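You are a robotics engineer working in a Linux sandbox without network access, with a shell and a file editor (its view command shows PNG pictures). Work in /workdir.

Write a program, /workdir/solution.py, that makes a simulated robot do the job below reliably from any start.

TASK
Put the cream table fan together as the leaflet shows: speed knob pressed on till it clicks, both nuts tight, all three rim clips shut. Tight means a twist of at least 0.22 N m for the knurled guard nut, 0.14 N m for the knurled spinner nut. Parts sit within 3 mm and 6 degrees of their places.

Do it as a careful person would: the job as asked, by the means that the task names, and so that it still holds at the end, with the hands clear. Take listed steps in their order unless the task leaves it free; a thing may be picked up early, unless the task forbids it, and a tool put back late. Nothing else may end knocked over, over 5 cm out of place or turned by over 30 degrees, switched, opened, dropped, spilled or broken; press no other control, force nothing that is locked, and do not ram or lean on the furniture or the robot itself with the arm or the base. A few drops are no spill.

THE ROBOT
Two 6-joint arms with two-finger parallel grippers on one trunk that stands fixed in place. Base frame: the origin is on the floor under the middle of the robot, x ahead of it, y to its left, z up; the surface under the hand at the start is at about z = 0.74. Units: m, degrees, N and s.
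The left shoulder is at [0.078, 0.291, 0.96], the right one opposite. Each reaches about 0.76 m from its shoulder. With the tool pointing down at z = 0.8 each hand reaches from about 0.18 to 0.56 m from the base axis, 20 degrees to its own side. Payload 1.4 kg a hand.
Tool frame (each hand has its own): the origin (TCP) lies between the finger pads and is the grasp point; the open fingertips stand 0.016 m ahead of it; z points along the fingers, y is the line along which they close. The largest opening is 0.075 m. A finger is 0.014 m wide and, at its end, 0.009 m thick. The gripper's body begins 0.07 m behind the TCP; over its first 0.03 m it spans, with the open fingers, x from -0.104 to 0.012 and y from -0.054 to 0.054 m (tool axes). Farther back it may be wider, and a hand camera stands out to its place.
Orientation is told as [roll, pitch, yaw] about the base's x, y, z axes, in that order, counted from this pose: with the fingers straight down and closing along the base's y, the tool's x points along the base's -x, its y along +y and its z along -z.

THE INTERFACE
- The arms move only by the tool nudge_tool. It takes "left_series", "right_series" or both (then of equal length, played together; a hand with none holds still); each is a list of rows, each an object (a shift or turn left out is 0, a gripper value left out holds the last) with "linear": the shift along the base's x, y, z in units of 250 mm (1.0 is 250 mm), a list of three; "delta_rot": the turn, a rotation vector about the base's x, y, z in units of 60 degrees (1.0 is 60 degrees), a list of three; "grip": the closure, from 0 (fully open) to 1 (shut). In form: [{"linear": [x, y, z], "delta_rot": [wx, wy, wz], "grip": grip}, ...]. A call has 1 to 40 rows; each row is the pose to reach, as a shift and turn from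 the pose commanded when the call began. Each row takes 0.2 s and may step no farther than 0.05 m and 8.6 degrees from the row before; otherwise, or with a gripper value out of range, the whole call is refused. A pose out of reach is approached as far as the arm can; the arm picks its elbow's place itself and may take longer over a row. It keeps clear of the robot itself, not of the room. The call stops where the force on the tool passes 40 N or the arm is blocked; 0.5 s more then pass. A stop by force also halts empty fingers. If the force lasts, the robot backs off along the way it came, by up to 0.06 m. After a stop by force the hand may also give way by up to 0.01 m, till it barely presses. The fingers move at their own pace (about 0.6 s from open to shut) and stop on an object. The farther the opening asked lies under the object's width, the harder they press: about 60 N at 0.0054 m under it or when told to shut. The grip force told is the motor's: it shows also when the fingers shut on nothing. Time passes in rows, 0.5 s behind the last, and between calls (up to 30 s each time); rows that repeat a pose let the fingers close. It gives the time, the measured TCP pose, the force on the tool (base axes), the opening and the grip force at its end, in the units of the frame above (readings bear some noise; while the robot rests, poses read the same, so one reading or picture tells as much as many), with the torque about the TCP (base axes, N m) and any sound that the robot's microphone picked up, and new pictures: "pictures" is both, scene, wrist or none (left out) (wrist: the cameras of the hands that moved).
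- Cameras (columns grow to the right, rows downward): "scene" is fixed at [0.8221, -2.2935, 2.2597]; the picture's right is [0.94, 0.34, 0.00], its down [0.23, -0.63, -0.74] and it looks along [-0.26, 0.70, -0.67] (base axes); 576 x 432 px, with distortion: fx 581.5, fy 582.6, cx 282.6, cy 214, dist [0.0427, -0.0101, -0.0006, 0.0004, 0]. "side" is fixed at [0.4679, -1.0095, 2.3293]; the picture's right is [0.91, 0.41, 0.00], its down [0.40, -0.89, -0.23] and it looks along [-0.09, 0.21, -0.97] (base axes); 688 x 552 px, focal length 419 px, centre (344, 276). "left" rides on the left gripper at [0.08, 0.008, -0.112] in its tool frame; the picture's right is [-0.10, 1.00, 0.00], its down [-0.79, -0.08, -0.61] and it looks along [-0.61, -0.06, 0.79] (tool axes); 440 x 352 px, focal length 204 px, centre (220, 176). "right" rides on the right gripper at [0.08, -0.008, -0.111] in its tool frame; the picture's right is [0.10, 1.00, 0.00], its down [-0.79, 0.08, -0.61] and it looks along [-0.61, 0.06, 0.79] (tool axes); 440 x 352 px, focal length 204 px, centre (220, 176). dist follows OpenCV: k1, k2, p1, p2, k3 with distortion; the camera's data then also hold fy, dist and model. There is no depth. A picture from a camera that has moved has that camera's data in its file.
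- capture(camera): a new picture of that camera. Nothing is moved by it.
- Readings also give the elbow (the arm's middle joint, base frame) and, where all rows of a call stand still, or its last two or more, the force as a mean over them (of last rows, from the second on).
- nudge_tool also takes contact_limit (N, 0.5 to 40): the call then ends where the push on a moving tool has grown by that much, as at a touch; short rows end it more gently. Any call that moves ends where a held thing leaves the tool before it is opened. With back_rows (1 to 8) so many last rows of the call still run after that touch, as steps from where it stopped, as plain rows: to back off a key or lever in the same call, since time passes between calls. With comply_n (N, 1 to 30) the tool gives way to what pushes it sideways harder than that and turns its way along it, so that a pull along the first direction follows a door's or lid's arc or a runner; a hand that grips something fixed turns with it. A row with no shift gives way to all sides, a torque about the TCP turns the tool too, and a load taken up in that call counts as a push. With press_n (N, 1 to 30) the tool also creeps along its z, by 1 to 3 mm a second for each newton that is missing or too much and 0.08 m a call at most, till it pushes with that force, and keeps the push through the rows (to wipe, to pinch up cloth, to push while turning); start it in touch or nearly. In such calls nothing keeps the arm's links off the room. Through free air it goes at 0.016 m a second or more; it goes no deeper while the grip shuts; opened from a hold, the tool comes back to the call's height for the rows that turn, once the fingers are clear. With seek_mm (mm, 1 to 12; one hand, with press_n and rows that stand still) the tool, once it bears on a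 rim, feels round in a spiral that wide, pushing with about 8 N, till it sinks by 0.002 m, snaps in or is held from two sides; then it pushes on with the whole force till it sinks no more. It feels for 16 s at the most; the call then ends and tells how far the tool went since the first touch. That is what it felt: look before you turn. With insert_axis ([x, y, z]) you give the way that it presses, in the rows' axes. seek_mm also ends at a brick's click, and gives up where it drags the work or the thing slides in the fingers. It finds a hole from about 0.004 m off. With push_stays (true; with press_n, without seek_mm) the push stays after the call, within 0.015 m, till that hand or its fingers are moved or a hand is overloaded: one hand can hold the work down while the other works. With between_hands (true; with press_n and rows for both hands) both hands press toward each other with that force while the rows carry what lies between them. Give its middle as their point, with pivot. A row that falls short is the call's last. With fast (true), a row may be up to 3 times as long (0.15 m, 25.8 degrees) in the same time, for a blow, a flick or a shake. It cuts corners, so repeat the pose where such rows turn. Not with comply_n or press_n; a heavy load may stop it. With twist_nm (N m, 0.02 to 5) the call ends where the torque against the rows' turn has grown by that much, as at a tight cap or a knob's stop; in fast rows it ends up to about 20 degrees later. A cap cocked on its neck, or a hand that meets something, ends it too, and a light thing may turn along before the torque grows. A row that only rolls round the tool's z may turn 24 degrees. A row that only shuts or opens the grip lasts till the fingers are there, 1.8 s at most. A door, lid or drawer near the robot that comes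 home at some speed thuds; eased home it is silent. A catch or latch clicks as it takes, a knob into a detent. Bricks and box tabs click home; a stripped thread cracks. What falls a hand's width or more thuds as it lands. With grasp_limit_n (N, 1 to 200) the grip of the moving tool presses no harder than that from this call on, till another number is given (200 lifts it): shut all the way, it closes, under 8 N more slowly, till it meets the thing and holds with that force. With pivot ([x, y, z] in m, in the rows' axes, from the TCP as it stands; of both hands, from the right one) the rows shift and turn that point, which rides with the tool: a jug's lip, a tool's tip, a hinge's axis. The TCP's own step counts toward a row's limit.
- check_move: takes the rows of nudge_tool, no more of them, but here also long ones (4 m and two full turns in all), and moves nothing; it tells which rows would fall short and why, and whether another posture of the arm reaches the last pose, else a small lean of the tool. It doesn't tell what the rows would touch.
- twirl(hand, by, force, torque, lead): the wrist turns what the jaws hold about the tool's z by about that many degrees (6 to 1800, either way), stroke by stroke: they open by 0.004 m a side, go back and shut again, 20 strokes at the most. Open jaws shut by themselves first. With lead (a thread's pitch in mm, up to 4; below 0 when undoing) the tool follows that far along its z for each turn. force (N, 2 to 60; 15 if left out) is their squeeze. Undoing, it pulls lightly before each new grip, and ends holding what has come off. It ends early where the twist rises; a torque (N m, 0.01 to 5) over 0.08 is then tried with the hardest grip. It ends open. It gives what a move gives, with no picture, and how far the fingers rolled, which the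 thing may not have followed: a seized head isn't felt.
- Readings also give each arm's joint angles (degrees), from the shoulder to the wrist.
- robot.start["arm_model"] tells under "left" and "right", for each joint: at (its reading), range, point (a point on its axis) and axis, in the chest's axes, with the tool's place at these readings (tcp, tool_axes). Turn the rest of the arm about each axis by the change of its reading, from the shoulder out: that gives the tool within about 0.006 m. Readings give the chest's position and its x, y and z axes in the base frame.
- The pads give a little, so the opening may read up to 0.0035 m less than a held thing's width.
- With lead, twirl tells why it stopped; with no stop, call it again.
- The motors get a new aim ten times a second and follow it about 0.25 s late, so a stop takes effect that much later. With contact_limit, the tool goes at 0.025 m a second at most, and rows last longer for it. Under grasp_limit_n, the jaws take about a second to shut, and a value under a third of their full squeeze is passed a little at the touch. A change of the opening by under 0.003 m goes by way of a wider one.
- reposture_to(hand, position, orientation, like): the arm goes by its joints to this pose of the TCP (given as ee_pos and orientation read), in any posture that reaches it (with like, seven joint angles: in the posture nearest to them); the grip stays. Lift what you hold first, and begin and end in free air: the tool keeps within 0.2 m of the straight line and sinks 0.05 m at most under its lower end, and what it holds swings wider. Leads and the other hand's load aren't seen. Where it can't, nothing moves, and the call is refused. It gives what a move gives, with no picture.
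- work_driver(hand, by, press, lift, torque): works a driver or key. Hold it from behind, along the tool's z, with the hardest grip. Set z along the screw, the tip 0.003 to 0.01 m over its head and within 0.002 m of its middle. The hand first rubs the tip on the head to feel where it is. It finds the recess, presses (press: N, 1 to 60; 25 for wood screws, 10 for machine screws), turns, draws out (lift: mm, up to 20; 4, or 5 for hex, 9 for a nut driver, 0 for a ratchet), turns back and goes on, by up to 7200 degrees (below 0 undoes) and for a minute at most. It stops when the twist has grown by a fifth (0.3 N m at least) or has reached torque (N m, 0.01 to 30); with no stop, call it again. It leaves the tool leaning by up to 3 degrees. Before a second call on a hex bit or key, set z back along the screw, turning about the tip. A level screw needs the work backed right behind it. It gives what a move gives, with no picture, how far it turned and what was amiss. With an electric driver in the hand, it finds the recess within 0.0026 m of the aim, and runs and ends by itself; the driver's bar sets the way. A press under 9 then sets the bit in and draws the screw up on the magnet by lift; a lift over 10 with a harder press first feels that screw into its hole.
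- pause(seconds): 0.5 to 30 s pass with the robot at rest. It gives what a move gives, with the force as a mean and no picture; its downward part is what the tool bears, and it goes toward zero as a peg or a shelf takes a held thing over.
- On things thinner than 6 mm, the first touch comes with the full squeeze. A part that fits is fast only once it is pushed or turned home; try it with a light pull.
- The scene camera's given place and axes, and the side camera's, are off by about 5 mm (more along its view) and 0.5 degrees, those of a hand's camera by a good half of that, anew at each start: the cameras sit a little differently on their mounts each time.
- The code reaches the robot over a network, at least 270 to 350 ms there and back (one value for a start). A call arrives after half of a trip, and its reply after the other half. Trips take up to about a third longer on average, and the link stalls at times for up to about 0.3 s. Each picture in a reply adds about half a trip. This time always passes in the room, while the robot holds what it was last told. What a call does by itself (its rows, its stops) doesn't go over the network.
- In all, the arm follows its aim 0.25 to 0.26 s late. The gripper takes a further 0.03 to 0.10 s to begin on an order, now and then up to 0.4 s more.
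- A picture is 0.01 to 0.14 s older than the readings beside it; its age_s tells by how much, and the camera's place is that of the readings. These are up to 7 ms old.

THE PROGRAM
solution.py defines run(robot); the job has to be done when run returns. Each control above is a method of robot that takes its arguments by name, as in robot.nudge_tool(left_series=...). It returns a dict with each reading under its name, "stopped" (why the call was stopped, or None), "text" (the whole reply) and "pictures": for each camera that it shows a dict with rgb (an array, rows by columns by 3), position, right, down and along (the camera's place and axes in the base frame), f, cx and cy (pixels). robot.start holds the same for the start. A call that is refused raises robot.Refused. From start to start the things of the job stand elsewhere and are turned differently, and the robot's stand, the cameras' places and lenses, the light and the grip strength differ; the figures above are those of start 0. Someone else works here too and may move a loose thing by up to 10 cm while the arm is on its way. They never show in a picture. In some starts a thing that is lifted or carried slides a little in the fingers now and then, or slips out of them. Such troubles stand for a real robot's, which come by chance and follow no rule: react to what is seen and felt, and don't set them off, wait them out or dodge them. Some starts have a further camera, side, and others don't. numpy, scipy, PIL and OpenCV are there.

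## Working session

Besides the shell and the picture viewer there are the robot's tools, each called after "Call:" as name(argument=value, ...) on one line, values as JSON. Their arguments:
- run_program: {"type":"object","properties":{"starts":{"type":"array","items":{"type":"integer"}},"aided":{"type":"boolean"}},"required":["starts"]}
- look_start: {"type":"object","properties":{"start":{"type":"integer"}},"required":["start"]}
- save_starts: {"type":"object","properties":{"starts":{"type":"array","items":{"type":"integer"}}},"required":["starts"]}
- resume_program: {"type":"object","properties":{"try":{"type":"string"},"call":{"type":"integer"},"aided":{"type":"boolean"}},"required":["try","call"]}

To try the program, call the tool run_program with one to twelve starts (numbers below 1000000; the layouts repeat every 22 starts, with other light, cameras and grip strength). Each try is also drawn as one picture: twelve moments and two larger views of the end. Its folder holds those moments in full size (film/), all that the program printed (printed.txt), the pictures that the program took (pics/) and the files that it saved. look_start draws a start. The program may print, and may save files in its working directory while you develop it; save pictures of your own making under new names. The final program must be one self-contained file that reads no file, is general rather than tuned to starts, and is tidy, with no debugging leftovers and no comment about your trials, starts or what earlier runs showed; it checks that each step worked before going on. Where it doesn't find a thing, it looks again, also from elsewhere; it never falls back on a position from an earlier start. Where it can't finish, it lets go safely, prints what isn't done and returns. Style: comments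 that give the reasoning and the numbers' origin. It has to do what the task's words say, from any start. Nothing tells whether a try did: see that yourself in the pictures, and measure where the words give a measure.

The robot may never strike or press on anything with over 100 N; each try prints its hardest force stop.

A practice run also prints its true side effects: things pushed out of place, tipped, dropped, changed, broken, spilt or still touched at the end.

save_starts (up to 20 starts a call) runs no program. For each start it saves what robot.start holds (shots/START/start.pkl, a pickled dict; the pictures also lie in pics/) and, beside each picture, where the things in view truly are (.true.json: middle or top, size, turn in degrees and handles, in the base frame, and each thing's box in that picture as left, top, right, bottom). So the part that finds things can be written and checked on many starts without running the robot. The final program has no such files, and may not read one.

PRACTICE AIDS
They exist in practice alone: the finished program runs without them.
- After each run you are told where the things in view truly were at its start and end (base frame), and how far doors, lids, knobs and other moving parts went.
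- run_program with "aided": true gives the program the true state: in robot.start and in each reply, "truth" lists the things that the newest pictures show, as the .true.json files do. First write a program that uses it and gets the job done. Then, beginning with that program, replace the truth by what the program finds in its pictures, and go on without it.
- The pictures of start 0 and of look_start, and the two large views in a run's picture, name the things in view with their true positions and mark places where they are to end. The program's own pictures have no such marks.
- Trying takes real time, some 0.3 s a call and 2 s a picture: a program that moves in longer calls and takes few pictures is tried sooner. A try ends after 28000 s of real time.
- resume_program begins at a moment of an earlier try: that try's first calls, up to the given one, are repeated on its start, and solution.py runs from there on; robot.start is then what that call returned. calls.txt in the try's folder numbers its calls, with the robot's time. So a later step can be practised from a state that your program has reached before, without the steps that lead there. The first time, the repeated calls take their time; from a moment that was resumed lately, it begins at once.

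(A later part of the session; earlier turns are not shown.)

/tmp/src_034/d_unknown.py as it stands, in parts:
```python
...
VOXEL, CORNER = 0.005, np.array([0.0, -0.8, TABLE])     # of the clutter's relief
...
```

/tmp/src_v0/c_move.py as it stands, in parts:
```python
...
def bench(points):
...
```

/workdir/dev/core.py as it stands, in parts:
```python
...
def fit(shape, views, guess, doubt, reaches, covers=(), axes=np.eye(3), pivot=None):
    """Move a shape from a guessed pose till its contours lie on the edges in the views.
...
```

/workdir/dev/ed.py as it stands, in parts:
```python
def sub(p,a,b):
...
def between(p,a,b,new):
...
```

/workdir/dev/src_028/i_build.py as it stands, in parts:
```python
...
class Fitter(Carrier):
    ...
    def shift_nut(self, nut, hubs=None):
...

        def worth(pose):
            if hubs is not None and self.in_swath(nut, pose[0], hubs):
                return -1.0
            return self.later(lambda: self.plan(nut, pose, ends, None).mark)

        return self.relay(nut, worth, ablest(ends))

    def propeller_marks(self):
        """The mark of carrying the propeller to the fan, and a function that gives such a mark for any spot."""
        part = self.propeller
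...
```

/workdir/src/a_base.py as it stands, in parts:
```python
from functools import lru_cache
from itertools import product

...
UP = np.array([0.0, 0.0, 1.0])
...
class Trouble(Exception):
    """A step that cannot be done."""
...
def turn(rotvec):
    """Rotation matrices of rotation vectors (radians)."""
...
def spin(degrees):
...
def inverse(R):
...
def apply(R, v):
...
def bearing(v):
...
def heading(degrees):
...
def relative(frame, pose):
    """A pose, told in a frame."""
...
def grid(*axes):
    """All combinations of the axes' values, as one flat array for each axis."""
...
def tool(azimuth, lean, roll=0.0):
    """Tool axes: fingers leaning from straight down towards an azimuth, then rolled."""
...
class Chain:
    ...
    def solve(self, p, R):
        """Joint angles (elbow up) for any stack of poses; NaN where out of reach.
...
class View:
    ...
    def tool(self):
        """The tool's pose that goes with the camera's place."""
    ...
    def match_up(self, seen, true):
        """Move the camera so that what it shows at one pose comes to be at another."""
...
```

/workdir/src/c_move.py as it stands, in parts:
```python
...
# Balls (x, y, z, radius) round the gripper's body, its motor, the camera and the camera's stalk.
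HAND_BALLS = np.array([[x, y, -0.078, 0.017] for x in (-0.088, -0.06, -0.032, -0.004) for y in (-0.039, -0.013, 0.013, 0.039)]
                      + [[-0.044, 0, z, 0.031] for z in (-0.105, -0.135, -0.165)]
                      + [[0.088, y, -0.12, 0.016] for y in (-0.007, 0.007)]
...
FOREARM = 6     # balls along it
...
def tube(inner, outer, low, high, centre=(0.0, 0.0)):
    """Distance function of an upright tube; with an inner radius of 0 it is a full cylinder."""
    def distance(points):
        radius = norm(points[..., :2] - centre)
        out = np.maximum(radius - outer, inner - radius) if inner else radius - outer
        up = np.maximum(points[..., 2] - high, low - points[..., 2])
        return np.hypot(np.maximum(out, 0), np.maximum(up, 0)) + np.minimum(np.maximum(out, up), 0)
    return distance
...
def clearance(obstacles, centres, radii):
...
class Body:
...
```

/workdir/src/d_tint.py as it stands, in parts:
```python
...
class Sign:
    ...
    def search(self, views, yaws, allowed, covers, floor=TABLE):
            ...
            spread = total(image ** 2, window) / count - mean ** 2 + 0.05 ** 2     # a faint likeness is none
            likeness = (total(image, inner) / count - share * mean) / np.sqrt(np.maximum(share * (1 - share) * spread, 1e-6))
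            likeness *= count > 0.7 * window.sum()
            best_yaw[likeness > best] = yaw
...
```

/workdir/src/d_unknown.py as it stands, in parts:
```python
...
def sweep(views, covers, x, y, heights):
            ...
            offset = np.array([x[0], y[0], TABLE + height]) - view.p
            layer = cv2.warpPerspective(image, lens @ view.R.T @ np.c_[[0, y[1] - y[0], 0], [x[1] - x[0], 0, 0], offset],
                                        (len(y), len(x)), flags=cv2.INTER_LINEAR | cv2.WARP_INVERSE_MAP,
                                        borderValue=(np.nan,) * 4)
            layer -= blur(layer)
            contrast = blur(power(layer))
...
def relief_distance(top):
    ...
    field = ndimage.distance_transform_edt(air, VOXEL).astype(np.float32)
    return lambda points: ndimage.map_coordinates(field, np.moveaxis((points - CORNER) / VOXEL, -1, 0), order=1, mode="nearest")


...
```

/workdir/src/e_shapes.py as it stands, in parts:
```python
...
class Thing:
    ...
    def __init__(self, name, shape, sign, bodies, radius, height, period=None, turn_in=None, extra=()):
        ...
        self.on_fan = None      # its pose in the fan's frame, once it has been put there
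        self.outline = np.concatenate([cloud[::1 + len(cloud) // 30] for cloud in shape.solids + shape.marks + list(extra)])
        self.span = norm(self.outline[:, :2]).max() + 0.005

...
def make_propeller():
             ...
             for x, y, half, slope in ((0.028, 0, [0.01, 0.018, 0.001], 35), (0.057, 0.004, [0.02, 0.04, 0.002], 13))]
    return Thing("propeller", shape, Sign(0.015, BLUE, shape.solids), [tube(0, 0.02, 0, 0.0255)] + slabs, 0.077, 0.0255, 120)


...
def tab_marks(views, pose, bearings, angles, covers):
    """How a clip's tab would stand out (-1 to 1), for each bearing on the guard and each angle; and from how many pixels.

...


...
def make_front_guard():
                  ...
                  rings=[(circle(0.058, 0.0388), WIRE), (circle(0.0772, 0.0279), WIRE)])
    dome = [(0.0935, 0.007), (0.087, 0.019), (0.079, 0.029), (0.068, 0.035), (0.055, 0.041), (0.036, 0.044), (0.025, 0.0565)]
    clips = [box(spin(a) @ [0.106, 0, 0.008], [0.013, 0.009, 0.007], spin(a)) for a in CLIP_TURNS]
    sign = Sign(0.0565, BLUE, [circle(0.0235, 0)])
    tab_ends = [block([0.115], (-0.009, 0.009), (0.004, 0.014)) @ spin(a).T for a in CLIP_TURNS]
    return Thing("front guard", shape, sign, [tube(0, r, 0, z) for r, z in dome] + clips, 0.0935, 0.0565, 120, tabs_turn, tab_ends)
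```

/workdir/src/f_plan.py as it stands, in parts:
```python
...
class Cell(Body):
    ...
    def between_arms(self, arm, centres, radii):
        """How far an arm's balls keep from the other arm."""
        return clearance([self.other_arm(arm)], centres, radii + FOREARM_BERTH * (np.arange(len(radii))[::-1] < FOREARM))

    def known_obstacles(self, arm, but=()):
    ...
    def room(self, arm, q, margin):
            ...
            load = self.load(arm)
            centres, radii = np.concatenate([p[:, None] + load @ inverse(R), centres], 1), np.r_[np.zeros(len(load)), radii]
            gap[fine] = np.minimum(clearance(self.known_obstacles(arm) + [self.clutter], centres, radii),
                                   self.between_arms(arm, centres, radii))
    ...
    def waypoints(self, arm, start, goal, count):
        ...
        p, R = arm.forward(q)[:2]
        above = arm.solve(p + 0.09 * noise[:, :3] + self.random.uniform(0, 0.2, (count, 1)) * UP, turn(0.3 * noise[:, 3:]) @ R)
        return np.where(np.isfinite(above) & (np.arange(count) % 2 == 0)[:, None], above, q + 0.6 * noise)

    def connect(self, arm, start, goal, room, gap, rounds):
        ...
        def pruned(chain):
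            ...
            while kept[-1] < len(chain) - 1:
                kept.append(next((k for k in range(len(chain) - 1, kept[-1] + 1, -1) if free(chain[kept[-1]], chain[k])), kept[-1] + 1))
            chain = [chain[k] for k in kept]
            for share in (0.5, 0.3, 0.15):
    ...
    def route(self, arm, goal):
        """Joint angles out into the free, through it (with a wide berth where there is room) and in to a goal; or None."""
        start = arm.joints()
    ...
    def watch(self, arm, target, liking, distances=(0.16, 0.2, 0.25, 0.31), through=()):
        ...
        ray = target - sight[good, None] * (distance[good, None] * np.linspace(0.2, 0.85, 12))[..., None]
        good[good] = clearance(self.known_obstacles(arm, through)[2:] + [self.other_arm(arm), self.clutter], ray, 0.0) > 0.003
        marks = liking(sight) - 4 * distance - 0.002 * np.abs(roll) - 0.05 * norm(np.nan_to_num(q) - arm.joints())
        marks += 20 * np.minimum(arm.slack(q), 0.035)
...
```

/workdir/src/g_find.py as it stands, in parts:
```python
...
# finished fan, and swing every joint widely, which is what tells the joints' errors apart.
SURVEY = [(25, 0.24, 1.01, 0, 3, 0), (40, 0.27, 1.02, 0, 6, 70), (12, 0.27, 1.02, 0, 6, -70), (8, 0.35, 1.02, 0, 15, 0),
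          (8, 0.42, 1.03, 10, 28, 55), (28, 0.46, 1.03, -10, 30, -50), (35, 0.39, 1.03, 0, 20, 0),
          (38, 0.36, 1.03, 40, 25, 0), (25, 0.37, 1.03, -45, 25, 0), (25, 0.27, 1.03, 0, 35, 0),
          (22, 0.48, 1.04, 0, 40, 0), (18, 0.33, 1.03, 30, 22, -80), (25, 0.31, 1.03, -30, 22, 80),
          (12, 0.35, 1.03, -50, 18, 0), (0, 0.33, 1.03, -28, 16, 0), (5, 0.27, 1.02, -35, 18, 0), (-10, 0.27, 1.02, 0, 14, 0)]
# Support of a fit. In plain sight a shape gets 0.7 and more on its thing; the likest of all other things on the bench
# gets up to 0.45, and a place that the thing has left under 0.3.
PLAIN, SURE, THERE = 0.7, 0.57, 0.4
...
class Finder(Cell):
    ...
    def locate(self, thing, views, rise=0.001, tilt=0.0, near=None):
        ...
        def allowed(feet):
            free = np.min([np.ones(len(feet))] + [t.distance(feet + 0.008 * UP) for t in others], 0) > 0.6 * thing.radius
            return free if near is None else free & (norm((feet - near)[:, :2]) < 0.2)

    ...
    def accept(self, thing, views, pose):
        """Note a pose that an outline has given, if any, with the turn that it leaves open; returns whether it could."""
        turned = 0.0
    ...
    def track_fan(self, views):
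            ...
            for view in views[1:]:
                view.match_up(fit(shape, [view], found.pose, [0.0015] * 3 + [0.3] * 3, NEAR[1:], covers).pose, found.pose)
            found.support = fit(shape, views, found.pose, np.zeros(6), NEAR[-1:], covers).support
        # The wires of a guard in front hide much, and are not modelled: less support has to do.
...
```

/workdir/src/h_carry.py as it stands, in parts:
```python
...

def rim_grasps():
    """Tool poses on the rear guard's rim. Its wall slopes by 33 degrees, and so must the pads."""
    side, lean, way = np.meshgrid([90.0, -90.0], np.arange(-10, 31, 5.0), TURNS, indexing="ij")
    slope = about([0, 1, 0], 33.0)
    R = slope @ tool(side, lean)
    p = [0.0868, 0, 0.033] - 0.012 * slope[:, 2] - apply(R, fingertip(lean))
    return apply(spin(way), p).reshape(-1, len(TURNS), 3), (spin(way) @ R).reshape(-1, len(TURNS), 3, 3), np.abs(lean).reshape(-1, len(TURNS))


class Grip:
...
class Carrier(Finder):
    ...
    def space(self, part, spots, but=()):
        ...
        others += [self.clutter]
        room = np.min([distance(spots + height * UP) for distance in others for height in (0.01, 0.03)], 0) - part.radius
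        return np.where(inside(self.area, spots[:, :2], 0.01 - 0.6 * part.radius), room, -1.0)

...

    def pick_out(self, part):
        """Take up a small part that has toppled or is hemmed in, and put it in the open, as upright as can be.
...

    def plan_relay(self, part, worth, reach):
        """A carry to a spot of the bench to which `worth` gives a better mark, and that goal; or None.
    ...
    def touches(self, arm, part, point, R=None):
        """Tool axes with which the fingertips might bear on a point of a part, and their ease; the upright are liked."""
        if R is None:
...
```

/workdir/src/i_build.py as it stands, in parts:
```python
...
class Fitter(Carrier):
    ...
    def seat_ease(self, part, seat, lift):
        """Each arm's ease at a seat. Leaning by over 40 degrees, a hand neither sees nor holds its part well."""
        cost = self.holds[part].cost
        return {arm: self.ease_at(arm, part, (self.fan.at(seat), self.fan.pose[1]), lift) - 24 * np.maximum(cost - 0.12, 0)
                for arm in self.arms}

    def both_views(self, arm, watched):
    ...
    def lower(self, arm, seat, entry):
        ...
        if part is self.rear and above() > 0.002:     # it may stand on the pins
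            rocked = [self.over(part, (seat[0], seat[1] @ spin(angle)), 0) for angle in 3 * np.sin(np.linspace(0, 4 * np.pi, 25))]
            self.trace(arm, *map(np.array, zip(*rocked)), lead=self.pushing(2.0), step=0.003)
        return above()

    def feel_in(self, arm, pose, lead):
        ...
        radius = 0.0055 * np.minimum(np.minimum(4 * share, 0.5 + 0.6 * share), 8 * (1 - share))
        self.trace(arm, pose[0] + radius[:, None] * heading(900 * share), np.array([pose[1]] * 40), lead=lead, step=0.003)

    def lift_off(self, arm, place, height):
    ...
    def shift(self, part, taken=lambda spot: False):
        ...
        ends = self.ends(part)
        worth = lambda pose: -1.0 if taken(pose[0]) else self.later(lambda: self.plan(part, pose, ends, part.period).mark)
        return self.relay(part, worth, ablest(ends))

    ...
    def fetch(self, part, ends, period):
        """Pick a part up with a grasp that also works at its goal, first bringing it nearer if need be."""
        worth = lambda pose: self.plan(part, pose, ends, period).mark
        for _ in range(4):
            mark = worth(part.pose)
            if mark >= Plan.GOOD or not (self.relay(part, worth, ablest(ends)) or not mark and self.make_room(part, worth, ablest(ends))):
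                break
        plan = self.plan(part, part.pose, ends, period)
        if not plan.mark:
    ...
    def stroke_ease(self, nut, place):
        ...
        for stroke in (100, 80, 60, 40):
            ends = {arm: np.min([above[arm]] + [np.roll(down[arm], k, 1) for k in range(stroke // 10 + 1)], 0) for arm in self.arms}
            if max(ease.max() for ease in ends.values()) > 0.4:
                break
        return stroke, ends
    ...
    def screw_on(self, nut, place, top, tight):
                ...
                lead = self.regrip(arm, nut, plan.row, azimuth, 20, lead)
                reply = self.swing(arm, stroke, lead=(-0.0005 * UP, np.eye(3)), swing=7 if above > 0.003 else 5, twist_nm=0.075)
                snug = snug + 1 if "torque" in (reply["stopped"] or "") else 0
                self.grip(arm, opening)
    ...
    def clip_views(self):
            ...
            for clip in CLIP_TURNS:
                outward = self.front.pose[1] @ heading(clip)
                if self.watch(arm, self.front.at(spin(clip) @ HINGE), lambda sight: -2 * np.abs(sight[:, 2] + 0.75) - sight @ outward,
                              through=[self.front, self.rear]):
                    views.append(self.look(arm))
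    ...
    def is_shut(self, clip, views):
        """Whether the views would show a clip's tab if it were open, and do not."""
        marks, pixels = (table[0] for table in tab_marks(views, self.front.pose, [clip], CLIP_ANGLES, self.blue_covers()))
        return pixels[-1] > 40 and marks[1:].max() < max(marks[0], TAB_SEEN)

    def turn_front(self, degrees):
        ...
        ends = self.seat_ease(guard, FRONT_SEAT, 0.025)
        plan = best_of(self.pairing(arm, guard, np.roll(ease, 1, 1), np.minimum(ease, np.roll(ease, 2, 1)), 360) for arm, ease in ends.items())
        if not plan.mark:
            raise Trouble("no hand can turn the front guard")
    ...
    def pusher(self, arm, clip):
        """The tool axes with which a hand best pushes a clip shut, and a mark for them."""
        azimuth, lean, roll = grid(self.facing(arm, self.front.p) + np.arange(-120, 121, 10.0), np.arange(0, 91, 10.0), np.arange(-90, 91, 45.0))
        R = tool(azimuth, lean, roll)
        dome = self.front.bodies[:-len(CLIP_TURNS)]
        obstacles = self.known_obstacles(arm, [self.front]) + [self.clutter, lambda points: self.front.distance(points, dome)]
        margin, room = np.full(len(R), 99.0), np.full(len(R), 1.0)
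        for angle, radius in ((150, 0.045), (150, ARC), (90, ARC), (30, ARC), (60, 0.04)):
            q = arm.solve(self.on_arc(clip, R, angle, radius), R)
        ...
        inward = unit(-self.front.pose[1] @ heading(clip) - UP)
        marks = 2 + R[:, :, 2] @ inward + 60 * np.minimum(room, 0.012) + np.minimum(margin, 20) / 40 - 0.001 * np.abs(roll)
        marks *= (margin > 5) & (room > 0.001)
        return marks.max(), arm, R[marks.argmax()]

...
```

```bash
cd /workdir; export OMP_NUM_THREADS=1 OPENBLAS_NUM_THREADS=1; cp -r src dev/old/src_044; sed -i 's/ *$//' src/*.py; cat > /tmp/e1.py <<'EOF'
import sys; sys.path.insert(0,'dev')
from ed import *
sub('a_base.py','from functools import lru_cache\n','''"""Put the cream table fan together as its leaflet shows.

The leaflet's order is: speed knob, rear guard, guard nut, propeller, spinner nut, front guard, rim clips.

1. Both hands look round. Their pictures calibrate the arms, whose readings are degrees off, and show the fan,
   its parts and whatever else stands on the bench.
2. Each part is picked up with a grasp that also works at its seat; one that lies badly is first moved nearer.
3. Over the seat, both hands' cameras line the part up with the fan before it is let down.
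4. Each step is checked: the knob by its click, the nuts by their twist and height, the rest by pictures. After a
   failure the hands are cleared, what has strayed is sought again, and the step is repeated.

Lengths are in m. A pose is a pair of a point and a matrix of axes, in the base frame unless told otherwise.
"""

from functools import lru_cache
''')
sub('c_move.py','''HAND_BALLS = np.array([[x, y, -0.078, 0.017] for x in (-0.088, -0.06, -0.032, -0.004) for y in (-0.039, -0.013, 0.013, 0.039)]
''','''HAND_BALLS = np.array([[x, y, -0.078, 0.017] for x in np.linspace(-0.088, -0.004, 4)
                       for y in np.linspace(-0.039, 0.039, 4)]
''')
sub('d_tint.py','''            likeness = (total(image, inner) / count - share * mean) / np.sqrt(np.maximum(share * (1 - share) * spread, 1e-6))
''','''            likeness = total(image, inner) / count - share * mean
            likeness /= np.sqrt(np.maximum(share * (1 - share) * spread, 1e-6))
''')
sub('d_unknown.py','''            layer = cv2.warpPerspective(image, lens @ view.R.T @ np.c_[[0, y[1] - y[0], 0], [x[1] - x[0], 0, 0], offset],
                                        (len(y), len(x)), flags=cv2.INTER_LINEAR | cv2.WARP_INVERSE_MAP,
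''','''            to_pixel = lens @ view.R.T @ np.c_[[0, y[1] - y[0], 0], [x[1] - x[0], 0, 0], offset]
            layer = cv2.warpPerspective(image, to_pixel, (len(y), len(x)), flags=cv2.INTER_LINEAR | cv2.WARP_INVERSE_MAP,
'''.replace('''(len(y), len(x)), flags=cv2.INTER_LINEAR | cv2.WARP_INVERSE_MAP,
''','''(len(y), len(x)), borderValue=(np.nan,) * 4,
'''))
sub('d_unknown.py','''                                        borderValue=(np.nan,) * 4)
''','''                                        flags=cv2.INTER_LINEAR | cv2.WARP_INVERSE_MAP)
''')
sub('d_unknown.py','''    return lambda points: ndimage.map_coordinates(field, np.moveaxis((points - CORNER) / VOXEL, -1, 0), order=1, mode="nearest")
''','''
    def distance(points):
        return ndimage.map_coordinates(field, np.moveaxis((points - CORNER) / VOXEL, -1, 0), order=1, mode="nearest")
    return distance
''')
sub('e_shapes.py','''        self.outline = np.concatenate([cloud[::1 + len(cloud) // 30] for cloud in shape.solids + shape.marks + list(extra)])
''','''        clouds = shape.solids + shape.marks + list(extra)
        self.outline = np.concatenate([cloud[::1 + len(cloud) // 30] for cloud in clouds])
''')
sub('e_shapes.py','''    return Thing("propeller", shape, Sign(0.015, BLUE, shape.solids), [tube(0, 0.02, 0, 0.0255)] + slabs, 0.077, 0.0255, 120)
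''','''    sign = Sign(0.015, BLUE, shape.solids)
    return Thing("propeller", shape, sign, [tube(0, 0.02, 0, 0.0255)] + slabs, 0.077, 0.0255, 120)
''')
sub('e_shapes.py','''"""How a clip's tab would stand out (-1 to 1), for each bearing on the guard and each angle; and from how many pixels.''','''"""How a clip's tab would stand out (-1 to 1), and in how many pixels, by its bearing on the guard and its angle.''')
sub('e_shapes.py','''(0.068, 0.035), (0.055, 0.041), (0.036, 0.044), (0.025, 0.0565)]
''','''(0.068, 0.035), (0.055, 0.041), (0.036, 0.044),
            (0.025, 0.0565)]
''')
sub('e_shapes.py','''    return Thing("front guard", shape, sign, [tube(0, r, 0, z) for r, z in dome] + clips, 0.0935, 0.0565, 120, tabs_turn, tab_ends)''','''    bodies = [tube(0, radius, 0, z) for radius, z in dome] + clips
    return Thing("front guard", shape, sign, bodies, 0.0935, 0.0565, 120, tabs_turn, tab_ends)''')
sub('f_plan.py','''        return clearance([self.other_arm(arm)], centres, radii + FOREARM_BERTH * (np.arange(len(radii))[::-1] < FOREARM))
''','''        return clearance([self.other_arm(arm)], centres, np.r_[radii[:-FOREARM], radii[-FOREARM:] + FOREARM_BERTH])
''')
sub('f_plan.py','''            centres, radii = np.concatenate([p[:, None] + load @ inverse(R), centres], 1), np.r_[np.zeros(len(load)), radii]
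''','''            centres = np.concatenate([p[:, None] + load @ inverse(R), centres], 1)
            radii = np.r_[np.zeros(len(load)), radii]
''')
sub('f_plan.py','''        above = arm.solve(p + 0.09 * noise[:, :3] + self.random.uniform(0, 0.2, (count, 1)) * UP, turn(0.3 * noise[:, 3:]) @ R)
''','''        shift = 0.09 * noise[:, :3] + self.random.uniform(0, 0.2, (count, 1)) * UP
        above = arm.solve(p + shift, turn(0.3 * noise[:, 3:]) @ R)
''')
sub('f_plan.py','''                kept.append(next((k for k in range(len(chain) - 1, kept[-1] + 1, -1) if free(chain[kept[-1]], chain[k])), kept[-1] + 1))
''','''                here = kept[-1]
                in_sight = (k for k in range(len(chain) - 1, here + 1, -1) if free(chain[here], chain[k]))
                kept.append(next(in_sight, here + 1))
''')
sub('f_plan.py','''"""Joint angles out into the free, through it (with a wide berth where there is room) and in to a goal; or None."""''','''"""Joint angles out into the free, through it (with a wide berth if there is room) and to a goal; or None."""''')
sub('f_plan.py','''        good[good] = clearance(self.known_obstacles(arm, through)[2:] + [self.other_arm(arm), self.clutter], ray, 0.0) > 0.003
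''','''        screens = self.known_obstacles(arm, through)[2:] + [self.other_arm(arm), self.clutter]
        good[good] = clearance(screens, ray, 0.0) > 0.003
''')
between('g_find.py','SURVEY = [','# Support of a fit','''SURVEY = [(25, 0.24, 1.01, 0, 3, 0), (40, 0.27, 1.02, 0, 6, 70), (12, 0.27, 1.02, 0, 6, -70),
          (8, 0.35, 1.02, 0, 15, 0), (8, 0.42, 1.03, 10, 28, 55), (28, 0.46, 1.03, -10, 30, -50),
          (35, 0.39, 1.03, 0, 20, 0), (38, 0.36, 1.03, 40, 25, 0), (25, 0.37, 1.03, -45, 25, 0),
          (25, 0.27, 1.03, 0, 35, 0), (22, 0.48, 1.04, 0, 40, 0), (18, 0.33, 1.03, 30, 22, -80),
          (25, 0.31, 1.03, -30, 22, 80), (12, 0.35, 1.03, -50, 18, 0), (0, 0.33, 1.03, -28, 16, 0),
          (5, 0.27, 1.02, -35, 18, 0), (-10, 0.27, 1.02, 0, 14, 0)]
''')
sub('g_find.py','''            free = np.min([np.ones(len(feet))] + [t.distance(feet + 0.008 * UP) for t in others], 0) > 0.6 * thing.radius
''','''            free = clearance([t.distance for t in others], feet[:, None] + 0.008 * UP, 0.0) > 0.6 * thing.radius
''')
sub('g_find.py','''"""Note a pose that an outline has given, if any, with the turn that it leaves open; returns whether it could."""''','''"""Note the pose that an outline gave, if any, with the turn that it leaves open; returns whether it could."""''')
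sub('g_find.py','''                view.match_up(fit(shape, [view], found.pose, [0.0015] * 3 + [0.3] * 3, NEAR[1:], covers).pose, found.pose)
''','''                seen = fit(shape, [view], found.pose, [0.0015] * 3 + [0.3] * 3, NEAR[1:], covers)
                view.match_up(seen.pose, found.pose)
''')
sub('h_carry.py','''    side, lean, way = np.meshgrid([90.0, -90.0], np.arange(-10, 31, 5.0), TURNS, indexing="ij")
''','''    side, lean, way = (values.reshape(-1, len(TURNS)) for values in grid([90.0, -90.0], np.arange(-10, 31, 5.0), TURNS))
''')
sub('h_carry.py','''    return apply(spin(way), p).reshape(-1, len(TURNS), 3), (spin(way) @ R).reshape(-1, len(TURNS), 3, 3), np.abs(lean).reshape(-1, len(TURNS))
''','''    return apply(spin(way), p), spin(way) @ R, np.abs(lean)
''')
sub('h_carry.py','''        room = np.min([distance(spots + height * UP) for distance in others for height in (0.01, 0.03)], 0) - part.radius
''','''        room = clearance(others, spots[:, None] + [0.01 * UP, 0.03 * UP], part.radius)
''')
between('h_carry.py','    def pick_out(self, part):','    def plan_relay(','''    def plan_pick_out(self, part):
        """The ways to take up a small part that has toppled or is hemmed in, and to put it in the open, as upright
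        as can be: for each a mark, the arm, the grip, the tool's first axes, the spot and the tool's last axes.

        Let go within 45 degrees of upright, it falls on its foot. Where the hand cannot lean so far, or gets hold of
        its faces only, it leaves the part on its side, or at worst on its head, such that it can go on from there."""
        leans = np.arange(-40, 56, 5.0)
        firsts = tool(*grid(TURNS, leans, [-30.0, 0.0, 30.0]))
        lasts = tool(*np.meshgrid(TURNS, leans, indexing="ij"))
        across = np.abs(part.pose[1][:, 2] @ firsts[:, :, 1].T)
        by_sides, by_faces = Grip(self.holds[part].width, 0.012), Grip(part.height, 0.012)
        for arm in self.arms:
            spots = self.free_spots(part, arm)[:40:4]
            ends = [self.ease(arm, nip(spot + part.middle, lasts), HOVER, by_sides.opening, [part]) for spot in spots]
            for grip, R in ((by_sides, firsts[across < 0.1]), (by_faces, firsts[across > 0.98])):
                at_start = self.ease(arm, nip(part.at(part.middle), R), HOVER, grip.opening, [part], 0.001)
                best = np.argsort(-at_start)[:min(40, (at_start > 0).sum())]
                for first, (spot, at_end) in product(best, zip(spots, np.minimum(ends, 0.4))):
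                    axis = lasts @ (part.pose[1][:, 2] @ R[first])
                    tilt = np.degrees(np.arccos(axis[..., 2].clip(-1, 1)))
                    # With its top ahead, a part is next gripped with the fingers leaning back, else leaning far ahead.
                    onward = np.maximum(at_end[:, :6].max(1), np.roll(at_end[:, -4:].max(1), len(TURNS) // 2))
                    onward = onward[np.round(bearing(axis) / 10).astype(int)]
                    rest = np.select([tilt < 41, onward <= 0, np.abs(tilt - 90) < 26, tilt > 160],
                                     [4 - tilt / 60, 0, 1 + onward, onward])
                    ease = np.minimum(at_start[first], at_end)
                    marks = (ease + rest) * (ease > 0) * (rest > 0)
                    if marks.max() > 0:
                        yield marks.max(), arm, grip, R[first], spot, lasts.reshape(-1, 3, 3)[marks.argmax()]

    def pick_out(self, part):
        """Put a small part that has toppled or is hemmed in out in the open. How it then lies has to be seen."""
        way = max(self.plan_pick_out(part), key=lambda way: way[0], default=None)
        if way:
            _, arm, grip, first, spot, last = way
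            self.take_up(arm, part, grip, relative(part.pose, nip(part.at(part.middle), first)))
            attitude = last @ part.in_hand[1]
            self.set_down(arm, part.on_bench((spot - attitude @ part.middle, attitude)))
        part.strayed = part.dropped = True      # where no hand gets at it, it may have been seen wrongly
        if not way:
            raise Trouble(f"no hand gets at the {part.name}")

''')
sub('h_carry.py','''def rim_grasps():''','''def nip(point, R):
    """Tool poses whose fingertips reach 4 mm past a point."""
    return point + 0.001 * UP - 0.012 * R[..., 2], R


def rim_grasps():''')
sub('h_carry.py','''"""Tool axes with which the fingertips might bear on a point of a part, and their ease; the upright are liked."""''','''"""Tool axes with which the fingertips might bear on a point of a part, and their ease; upright is liked."""''')
sub('i_build.py','''        cost = self.holds[part].cost
        return {arm: self.ease_at(arm, part, (self.fan.at(seat), self.fan.pose[1]), lift) - 24 * np.maximum(cost - 0.12, 0)
                for arm in self.arms}
''','''        too_flat = 24 * np.maximum(self.holds[part].cost - 0.12, 0)
        return {arm: self.ease_at(arm, part, (self.fan.at(seat), self.fan.pose[1]), lift) - too_flat for arm in self.arms}
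'''.replace('''return {arm: self.ease_at(arm, part, (self.fan.at(seat), self.fan.pose[1]), lift) - too_flat for arm in self.arms}''','''pose = self.fan.at(seat), self.fan.pose[1]
        return {arm: self.ease_at(arm, part, pose, lift) - too_flat for arm in self.arms}'''))
sub('i_build.py','''            rocked = [self.over(part, (seat[0], seat[1] @ spin(angle)), 0) for angle in 3 * np.sin(np.linspace(0, 4 * np.pi, 25))]
            self.trace(arm, *map(np.array, zip(*rocked)), lead=self.pushing(2.0), step=0.003)
''','''            rocked = seat[0], seat[1] @ spin(3 * np.sin(np.linspace(0, 4 * np.pi, 25)))
            self.trace(arm, *self.over(part, rocked, 0), lead=self.pushing(2.0), step=0.003)
''')
sub('i_build.py','''        self.trace(arm, pose[0] + radius[:, None] * heading(900 * share), np.array([pose[1]] * 40), lead=lead, step=0.003)
''','''        circles = pose[0] + radius[:, None] * heading(900 * share)
        self.trace(arm, circles, np.array([pose[1]] * len(circles)), lead=lead, step=0.003)
''')
sub('i_build.py','''        worth = lambda pose: -1.0 if taken(pose[0]) else self.later(lambda: self.plan(part, pose, ends, part.period).mark)
''','''
        def worth(pose):
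            return -1.0 if taken(pose[0]) else self.later(lambda: self.plan(part, pose, ends, part.period).mark)

''')
sub('i_build.py','''        worth = lambda pose: self.plan(part, pose, ends, period).mark
        for _ in range(4):
            mark = worth(part.pose)
            if mark >= Plan.GOOD or not (self.relay(part, worth, ablest(ends)) or not mark and self.make_room(part, worth, ablest(ends))):
                break
''','''        def worth(pose):
            return self.plan(part, pose, ends, period).mark

        for _ in range(4):
            mark = worth(part.pose)
            moved = mark < Plan.GOOD and self.relay(part, worth, ablest(ends))
            if not moved and (mark or not self.make_room(part, worth, ablest(ends))):
                break
''')
sub('i_build.py','''            ends = {arm: np.min([above[arm]] + [np.roll(down[arm], k, 1) for k in range(stroke // 10 + 1)], 0) for arm in self.arms}
''','''            ends = {arm: np.min([above[arm]] + [np.roll(down[arm], k, 1) for k in range(stroke // 10 + 1)], 0)
                    for arm in self.arms}
''')
sub('i_build.py','''                reply = self.swing(arm, stroke, lead=(-0.0005 * UP, np.eye(3)), swing=7 if above > 0.003 else 5, twist_nm=0.075)
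''','''                pace = 7 if above > 0.003 else 5
                reply = self.swing(arm, stroke, lead=(-0.0005 * UP, np.eye(3)), swing=pace, twist_nm=0.075)
''')
sub('i_build.py','''                outward = self.front.pose[1] @ heading(clip)
                if self.watch(arm, self.front.at(spin(clip) @ HINGE), lambda sight: -2 * np.abs(sight[:, 2] + 0.75) - sight @ outward,
''','''                hinge, outward = self.front.at(spin(clip) @ HINGE), self.front.pose[1] @ heading(clip)
                if self.watch(arm, hinge, lambda sight: -2 * np.abs(sight[:, 2] + 0.75) - sight @ outward,
''')
sub('i_build.py','''        marks, pixels = (table[0] for table in tab_marks(views, self.front.pose, [clip], CLIP_ANGLES, self.blue_covers()))
''','''        (marks,), (pixels,) = tab_marks(views, self.front.pose, [clip], CLIP_ANGLES, self.blue_covers())
''')
sub('i_build.py','''        plan = best_of(self.pairing(arm, guard, np.roll(ease, 1, 1), np.minimum(ease, np.roll(ease, 2, 1)), 360) for arm, ease in ends.items())
''','''        # The grasp has to work 10 degrees to either side as well.
        plan = best_of(self.pairing(arm, guard, np.roll(ease, 1, 1), np.minimum(ease, np.roll(ease, 2, 1)), 360)
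                       for arm, ease in ends.items())
''')
sub('i_build.py','''        azimuth, lean, roll = grid(self.facing(arm, self.front.p) + np.arange(-120, 121, 10.0), np.arange(0, 91, 10.0), np.arange(-90, 91, 45.0))
''','''        azimuth, lean, roll = grid(self.facing(arm, self.front.p) + np.arange(-120, 121, 10.0),
                                   np.arange(0, 91, 10.0), np.arange(-90, 91, 45.0))
''')
sub('i_build.py','''        obstacles = self.known_obstacles(arm, [self.front]) + [self.clutter, lambda points: self.front.distance(points, dome)]
''','''        obstacles = self.known_obstacles(arm, [self.front])
        obstacles += [self.clutter, lambda points: self.front.distance(points, dome)]
''')
sub('i_build.py','''        marks = 2 + R[:, :, 2] @ inward + 60 * np.minimum(room, 0.012) + np.minimum(margin, 20) / 40 - 0.001 * np.abs(roll)
        marks *= (margin > 5) & (room > 0.001)
''','''        marks = 2 + R[:, :, 2] @ inward + 60 * np.minimum(room, 0.012) + np.minimum(margin, 20) / 40
        marks = (marks - 0.001 * np.abs(roll)) * ((margin > 5) & (room > 0.001))
''')
EOF
python3 /tmp/e1.py; awk 'length>120{print FILENAME":"FNR":"$0}' src/*.py; python3 dev/mk.py dev; grep -n "= lambda" src/*.py | cut -c1-150; python3 - <<'EOF'
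import sys,importlib.util,glob,numpy as np
def load(d):
    s=''.join(open(f).read() for f in sorted(glob.glob(d+'/*.py'))); g={}; exec(s,g); return g
a,b=load('/workdir/dev/old/src_044'),load('/workdir/src')
print(np.abs(a['HAND_BALLS']-b['HAND_BALLS']).max(),a['SURVEY']==b['SURVEY'],[np.abs(x-y).max() for x,y in zip(a['rim_grasps'](),b['rim_grasps']())])
EOF
```

```text
src/d_fit.py:61:        place = lambda points: pose[0] + points @ pose[1].T
src/d_fit.py:67:        in_front = lambda points: ((points - view.p) @ view.R[:, 2]).min() > 0.03
src/d_fit.py:83:            walk = lambda values, s: np.stack([np.interp(s % length[-1], length, c) for c in values[order].T], 1)
src/d_tint.py:63:        total = lambda values, mask: cv2.filter2D(values, -1, mask, borderType=cv2.BORDER_CONSTANT)
src/d_unknown.py:13:    blur = lambda image: cv2.GaussianBlur(image, (7, 7), 0)
src/d_unknown.py:14:    power = lambda image: cv2.transform(image * image, np.full((1, 3), 1 / 3))
src/f_plan.py:21:        self.clutter = lambda points: np.ones(points.shape[:-1])    # distance to whatever else stands about
src/f_plan.py:155:        room = lambda q: np.where(arm.slack(q) > slack, self.room(arm, q, margin), -1.0)
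src/h_carry.py:202:        grasp = lambda height: raised(compose(part.pose, tool_pose), height)
src/i_build.py:81:        above = lambda: self.offset(part, seat[0])[1]
src/i_build.py:166:        clicked = lambda: "snap" in self.sounds or "click" in self.sounds
src/i_build.py:422:        grasp = lambda height: raised(compose((guard.p, self.fan.pose[1]), hold.pose(plan.row, plan.way - 1)), height)
1.734723475976807e-18 True [np.float64(0.0), np.float64(0.0), np.float64(0.0)]
```

```bash
cd /workdir; ls; ls dev src; wc -l src/*.py; cat dev/all22.txt; ls /tmp/t*.py
```

```text
dev
pics
runs
shots
solution.py
src
start0
dev:
__pycache__
again.py
all22.txt
cal
cal.py
calposes.pkl
carve.py
clips.py
core.py
core0.py
crop.py
drops.py
dry.py
dry2.py
ed.py
elbow.py
exp.py
exp_fric.py
fitkin.py
fore.py
fric.py
gym.py
harness.py
kin.py
lag.py
lib.py
loc.py
lost.py
maps.py
meas.py
mk.py
mont.py
offline.py
old
ov.py
pic.py
precal.py
rd.py
rect.py
sfm.py
slides.py
src_028
st.py
state
steps.py
stock.py
sup.py
survey.py
surveys
sv.py
sway.py
t1.py
t10.py
t2.py
t3.py
t4.py
t5.py
t6.py
t7.py
t8.py
t9.py
top.py
tr.sh
trace.py
tru.py
truth.py

src:
a_base.py
b_calib.py
c_move.py
d_fit.py
d_tint.py
d_unknown.py
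e_shapes.py
f_plan.py
g_find.py
h_carry.py
i_build.py
   340 src/a_base.py
   193 src/b_calib.py
   206 src/c_move.py
   177 src/d_fit.py
    78 src/d_tint.py
    76 src/d_unknown.py
   196 src/e_shapes.py
   222 src/f_plan.py
   322 src/g_find.py
   422 src/h_carry.py
   567 src/i_build.py
  2799 total
034_start22 034_start1 034_start134 034_start135 038_start158 034_start137 034_start138 034_start139 034_start140 034_start31 038_start164
038_start165 034_start144 038_start167 038_start168 038_start169 038_start170 038_start171 038_start128 038_start173 038_start174 038_start131
/tmp/t.py
/tmp/t1.py
/tmp/t10.py
/tmp/t11.py
/tmp/t12.py
/tmp/t2.py
/tmp/t3.py
/tmp/t4.py
/tmp/t5.py
/tmp/t6.py
/tmp/t7.py
/tmp/t8.py
/tmp/t9.py
/tmp/top.py
```

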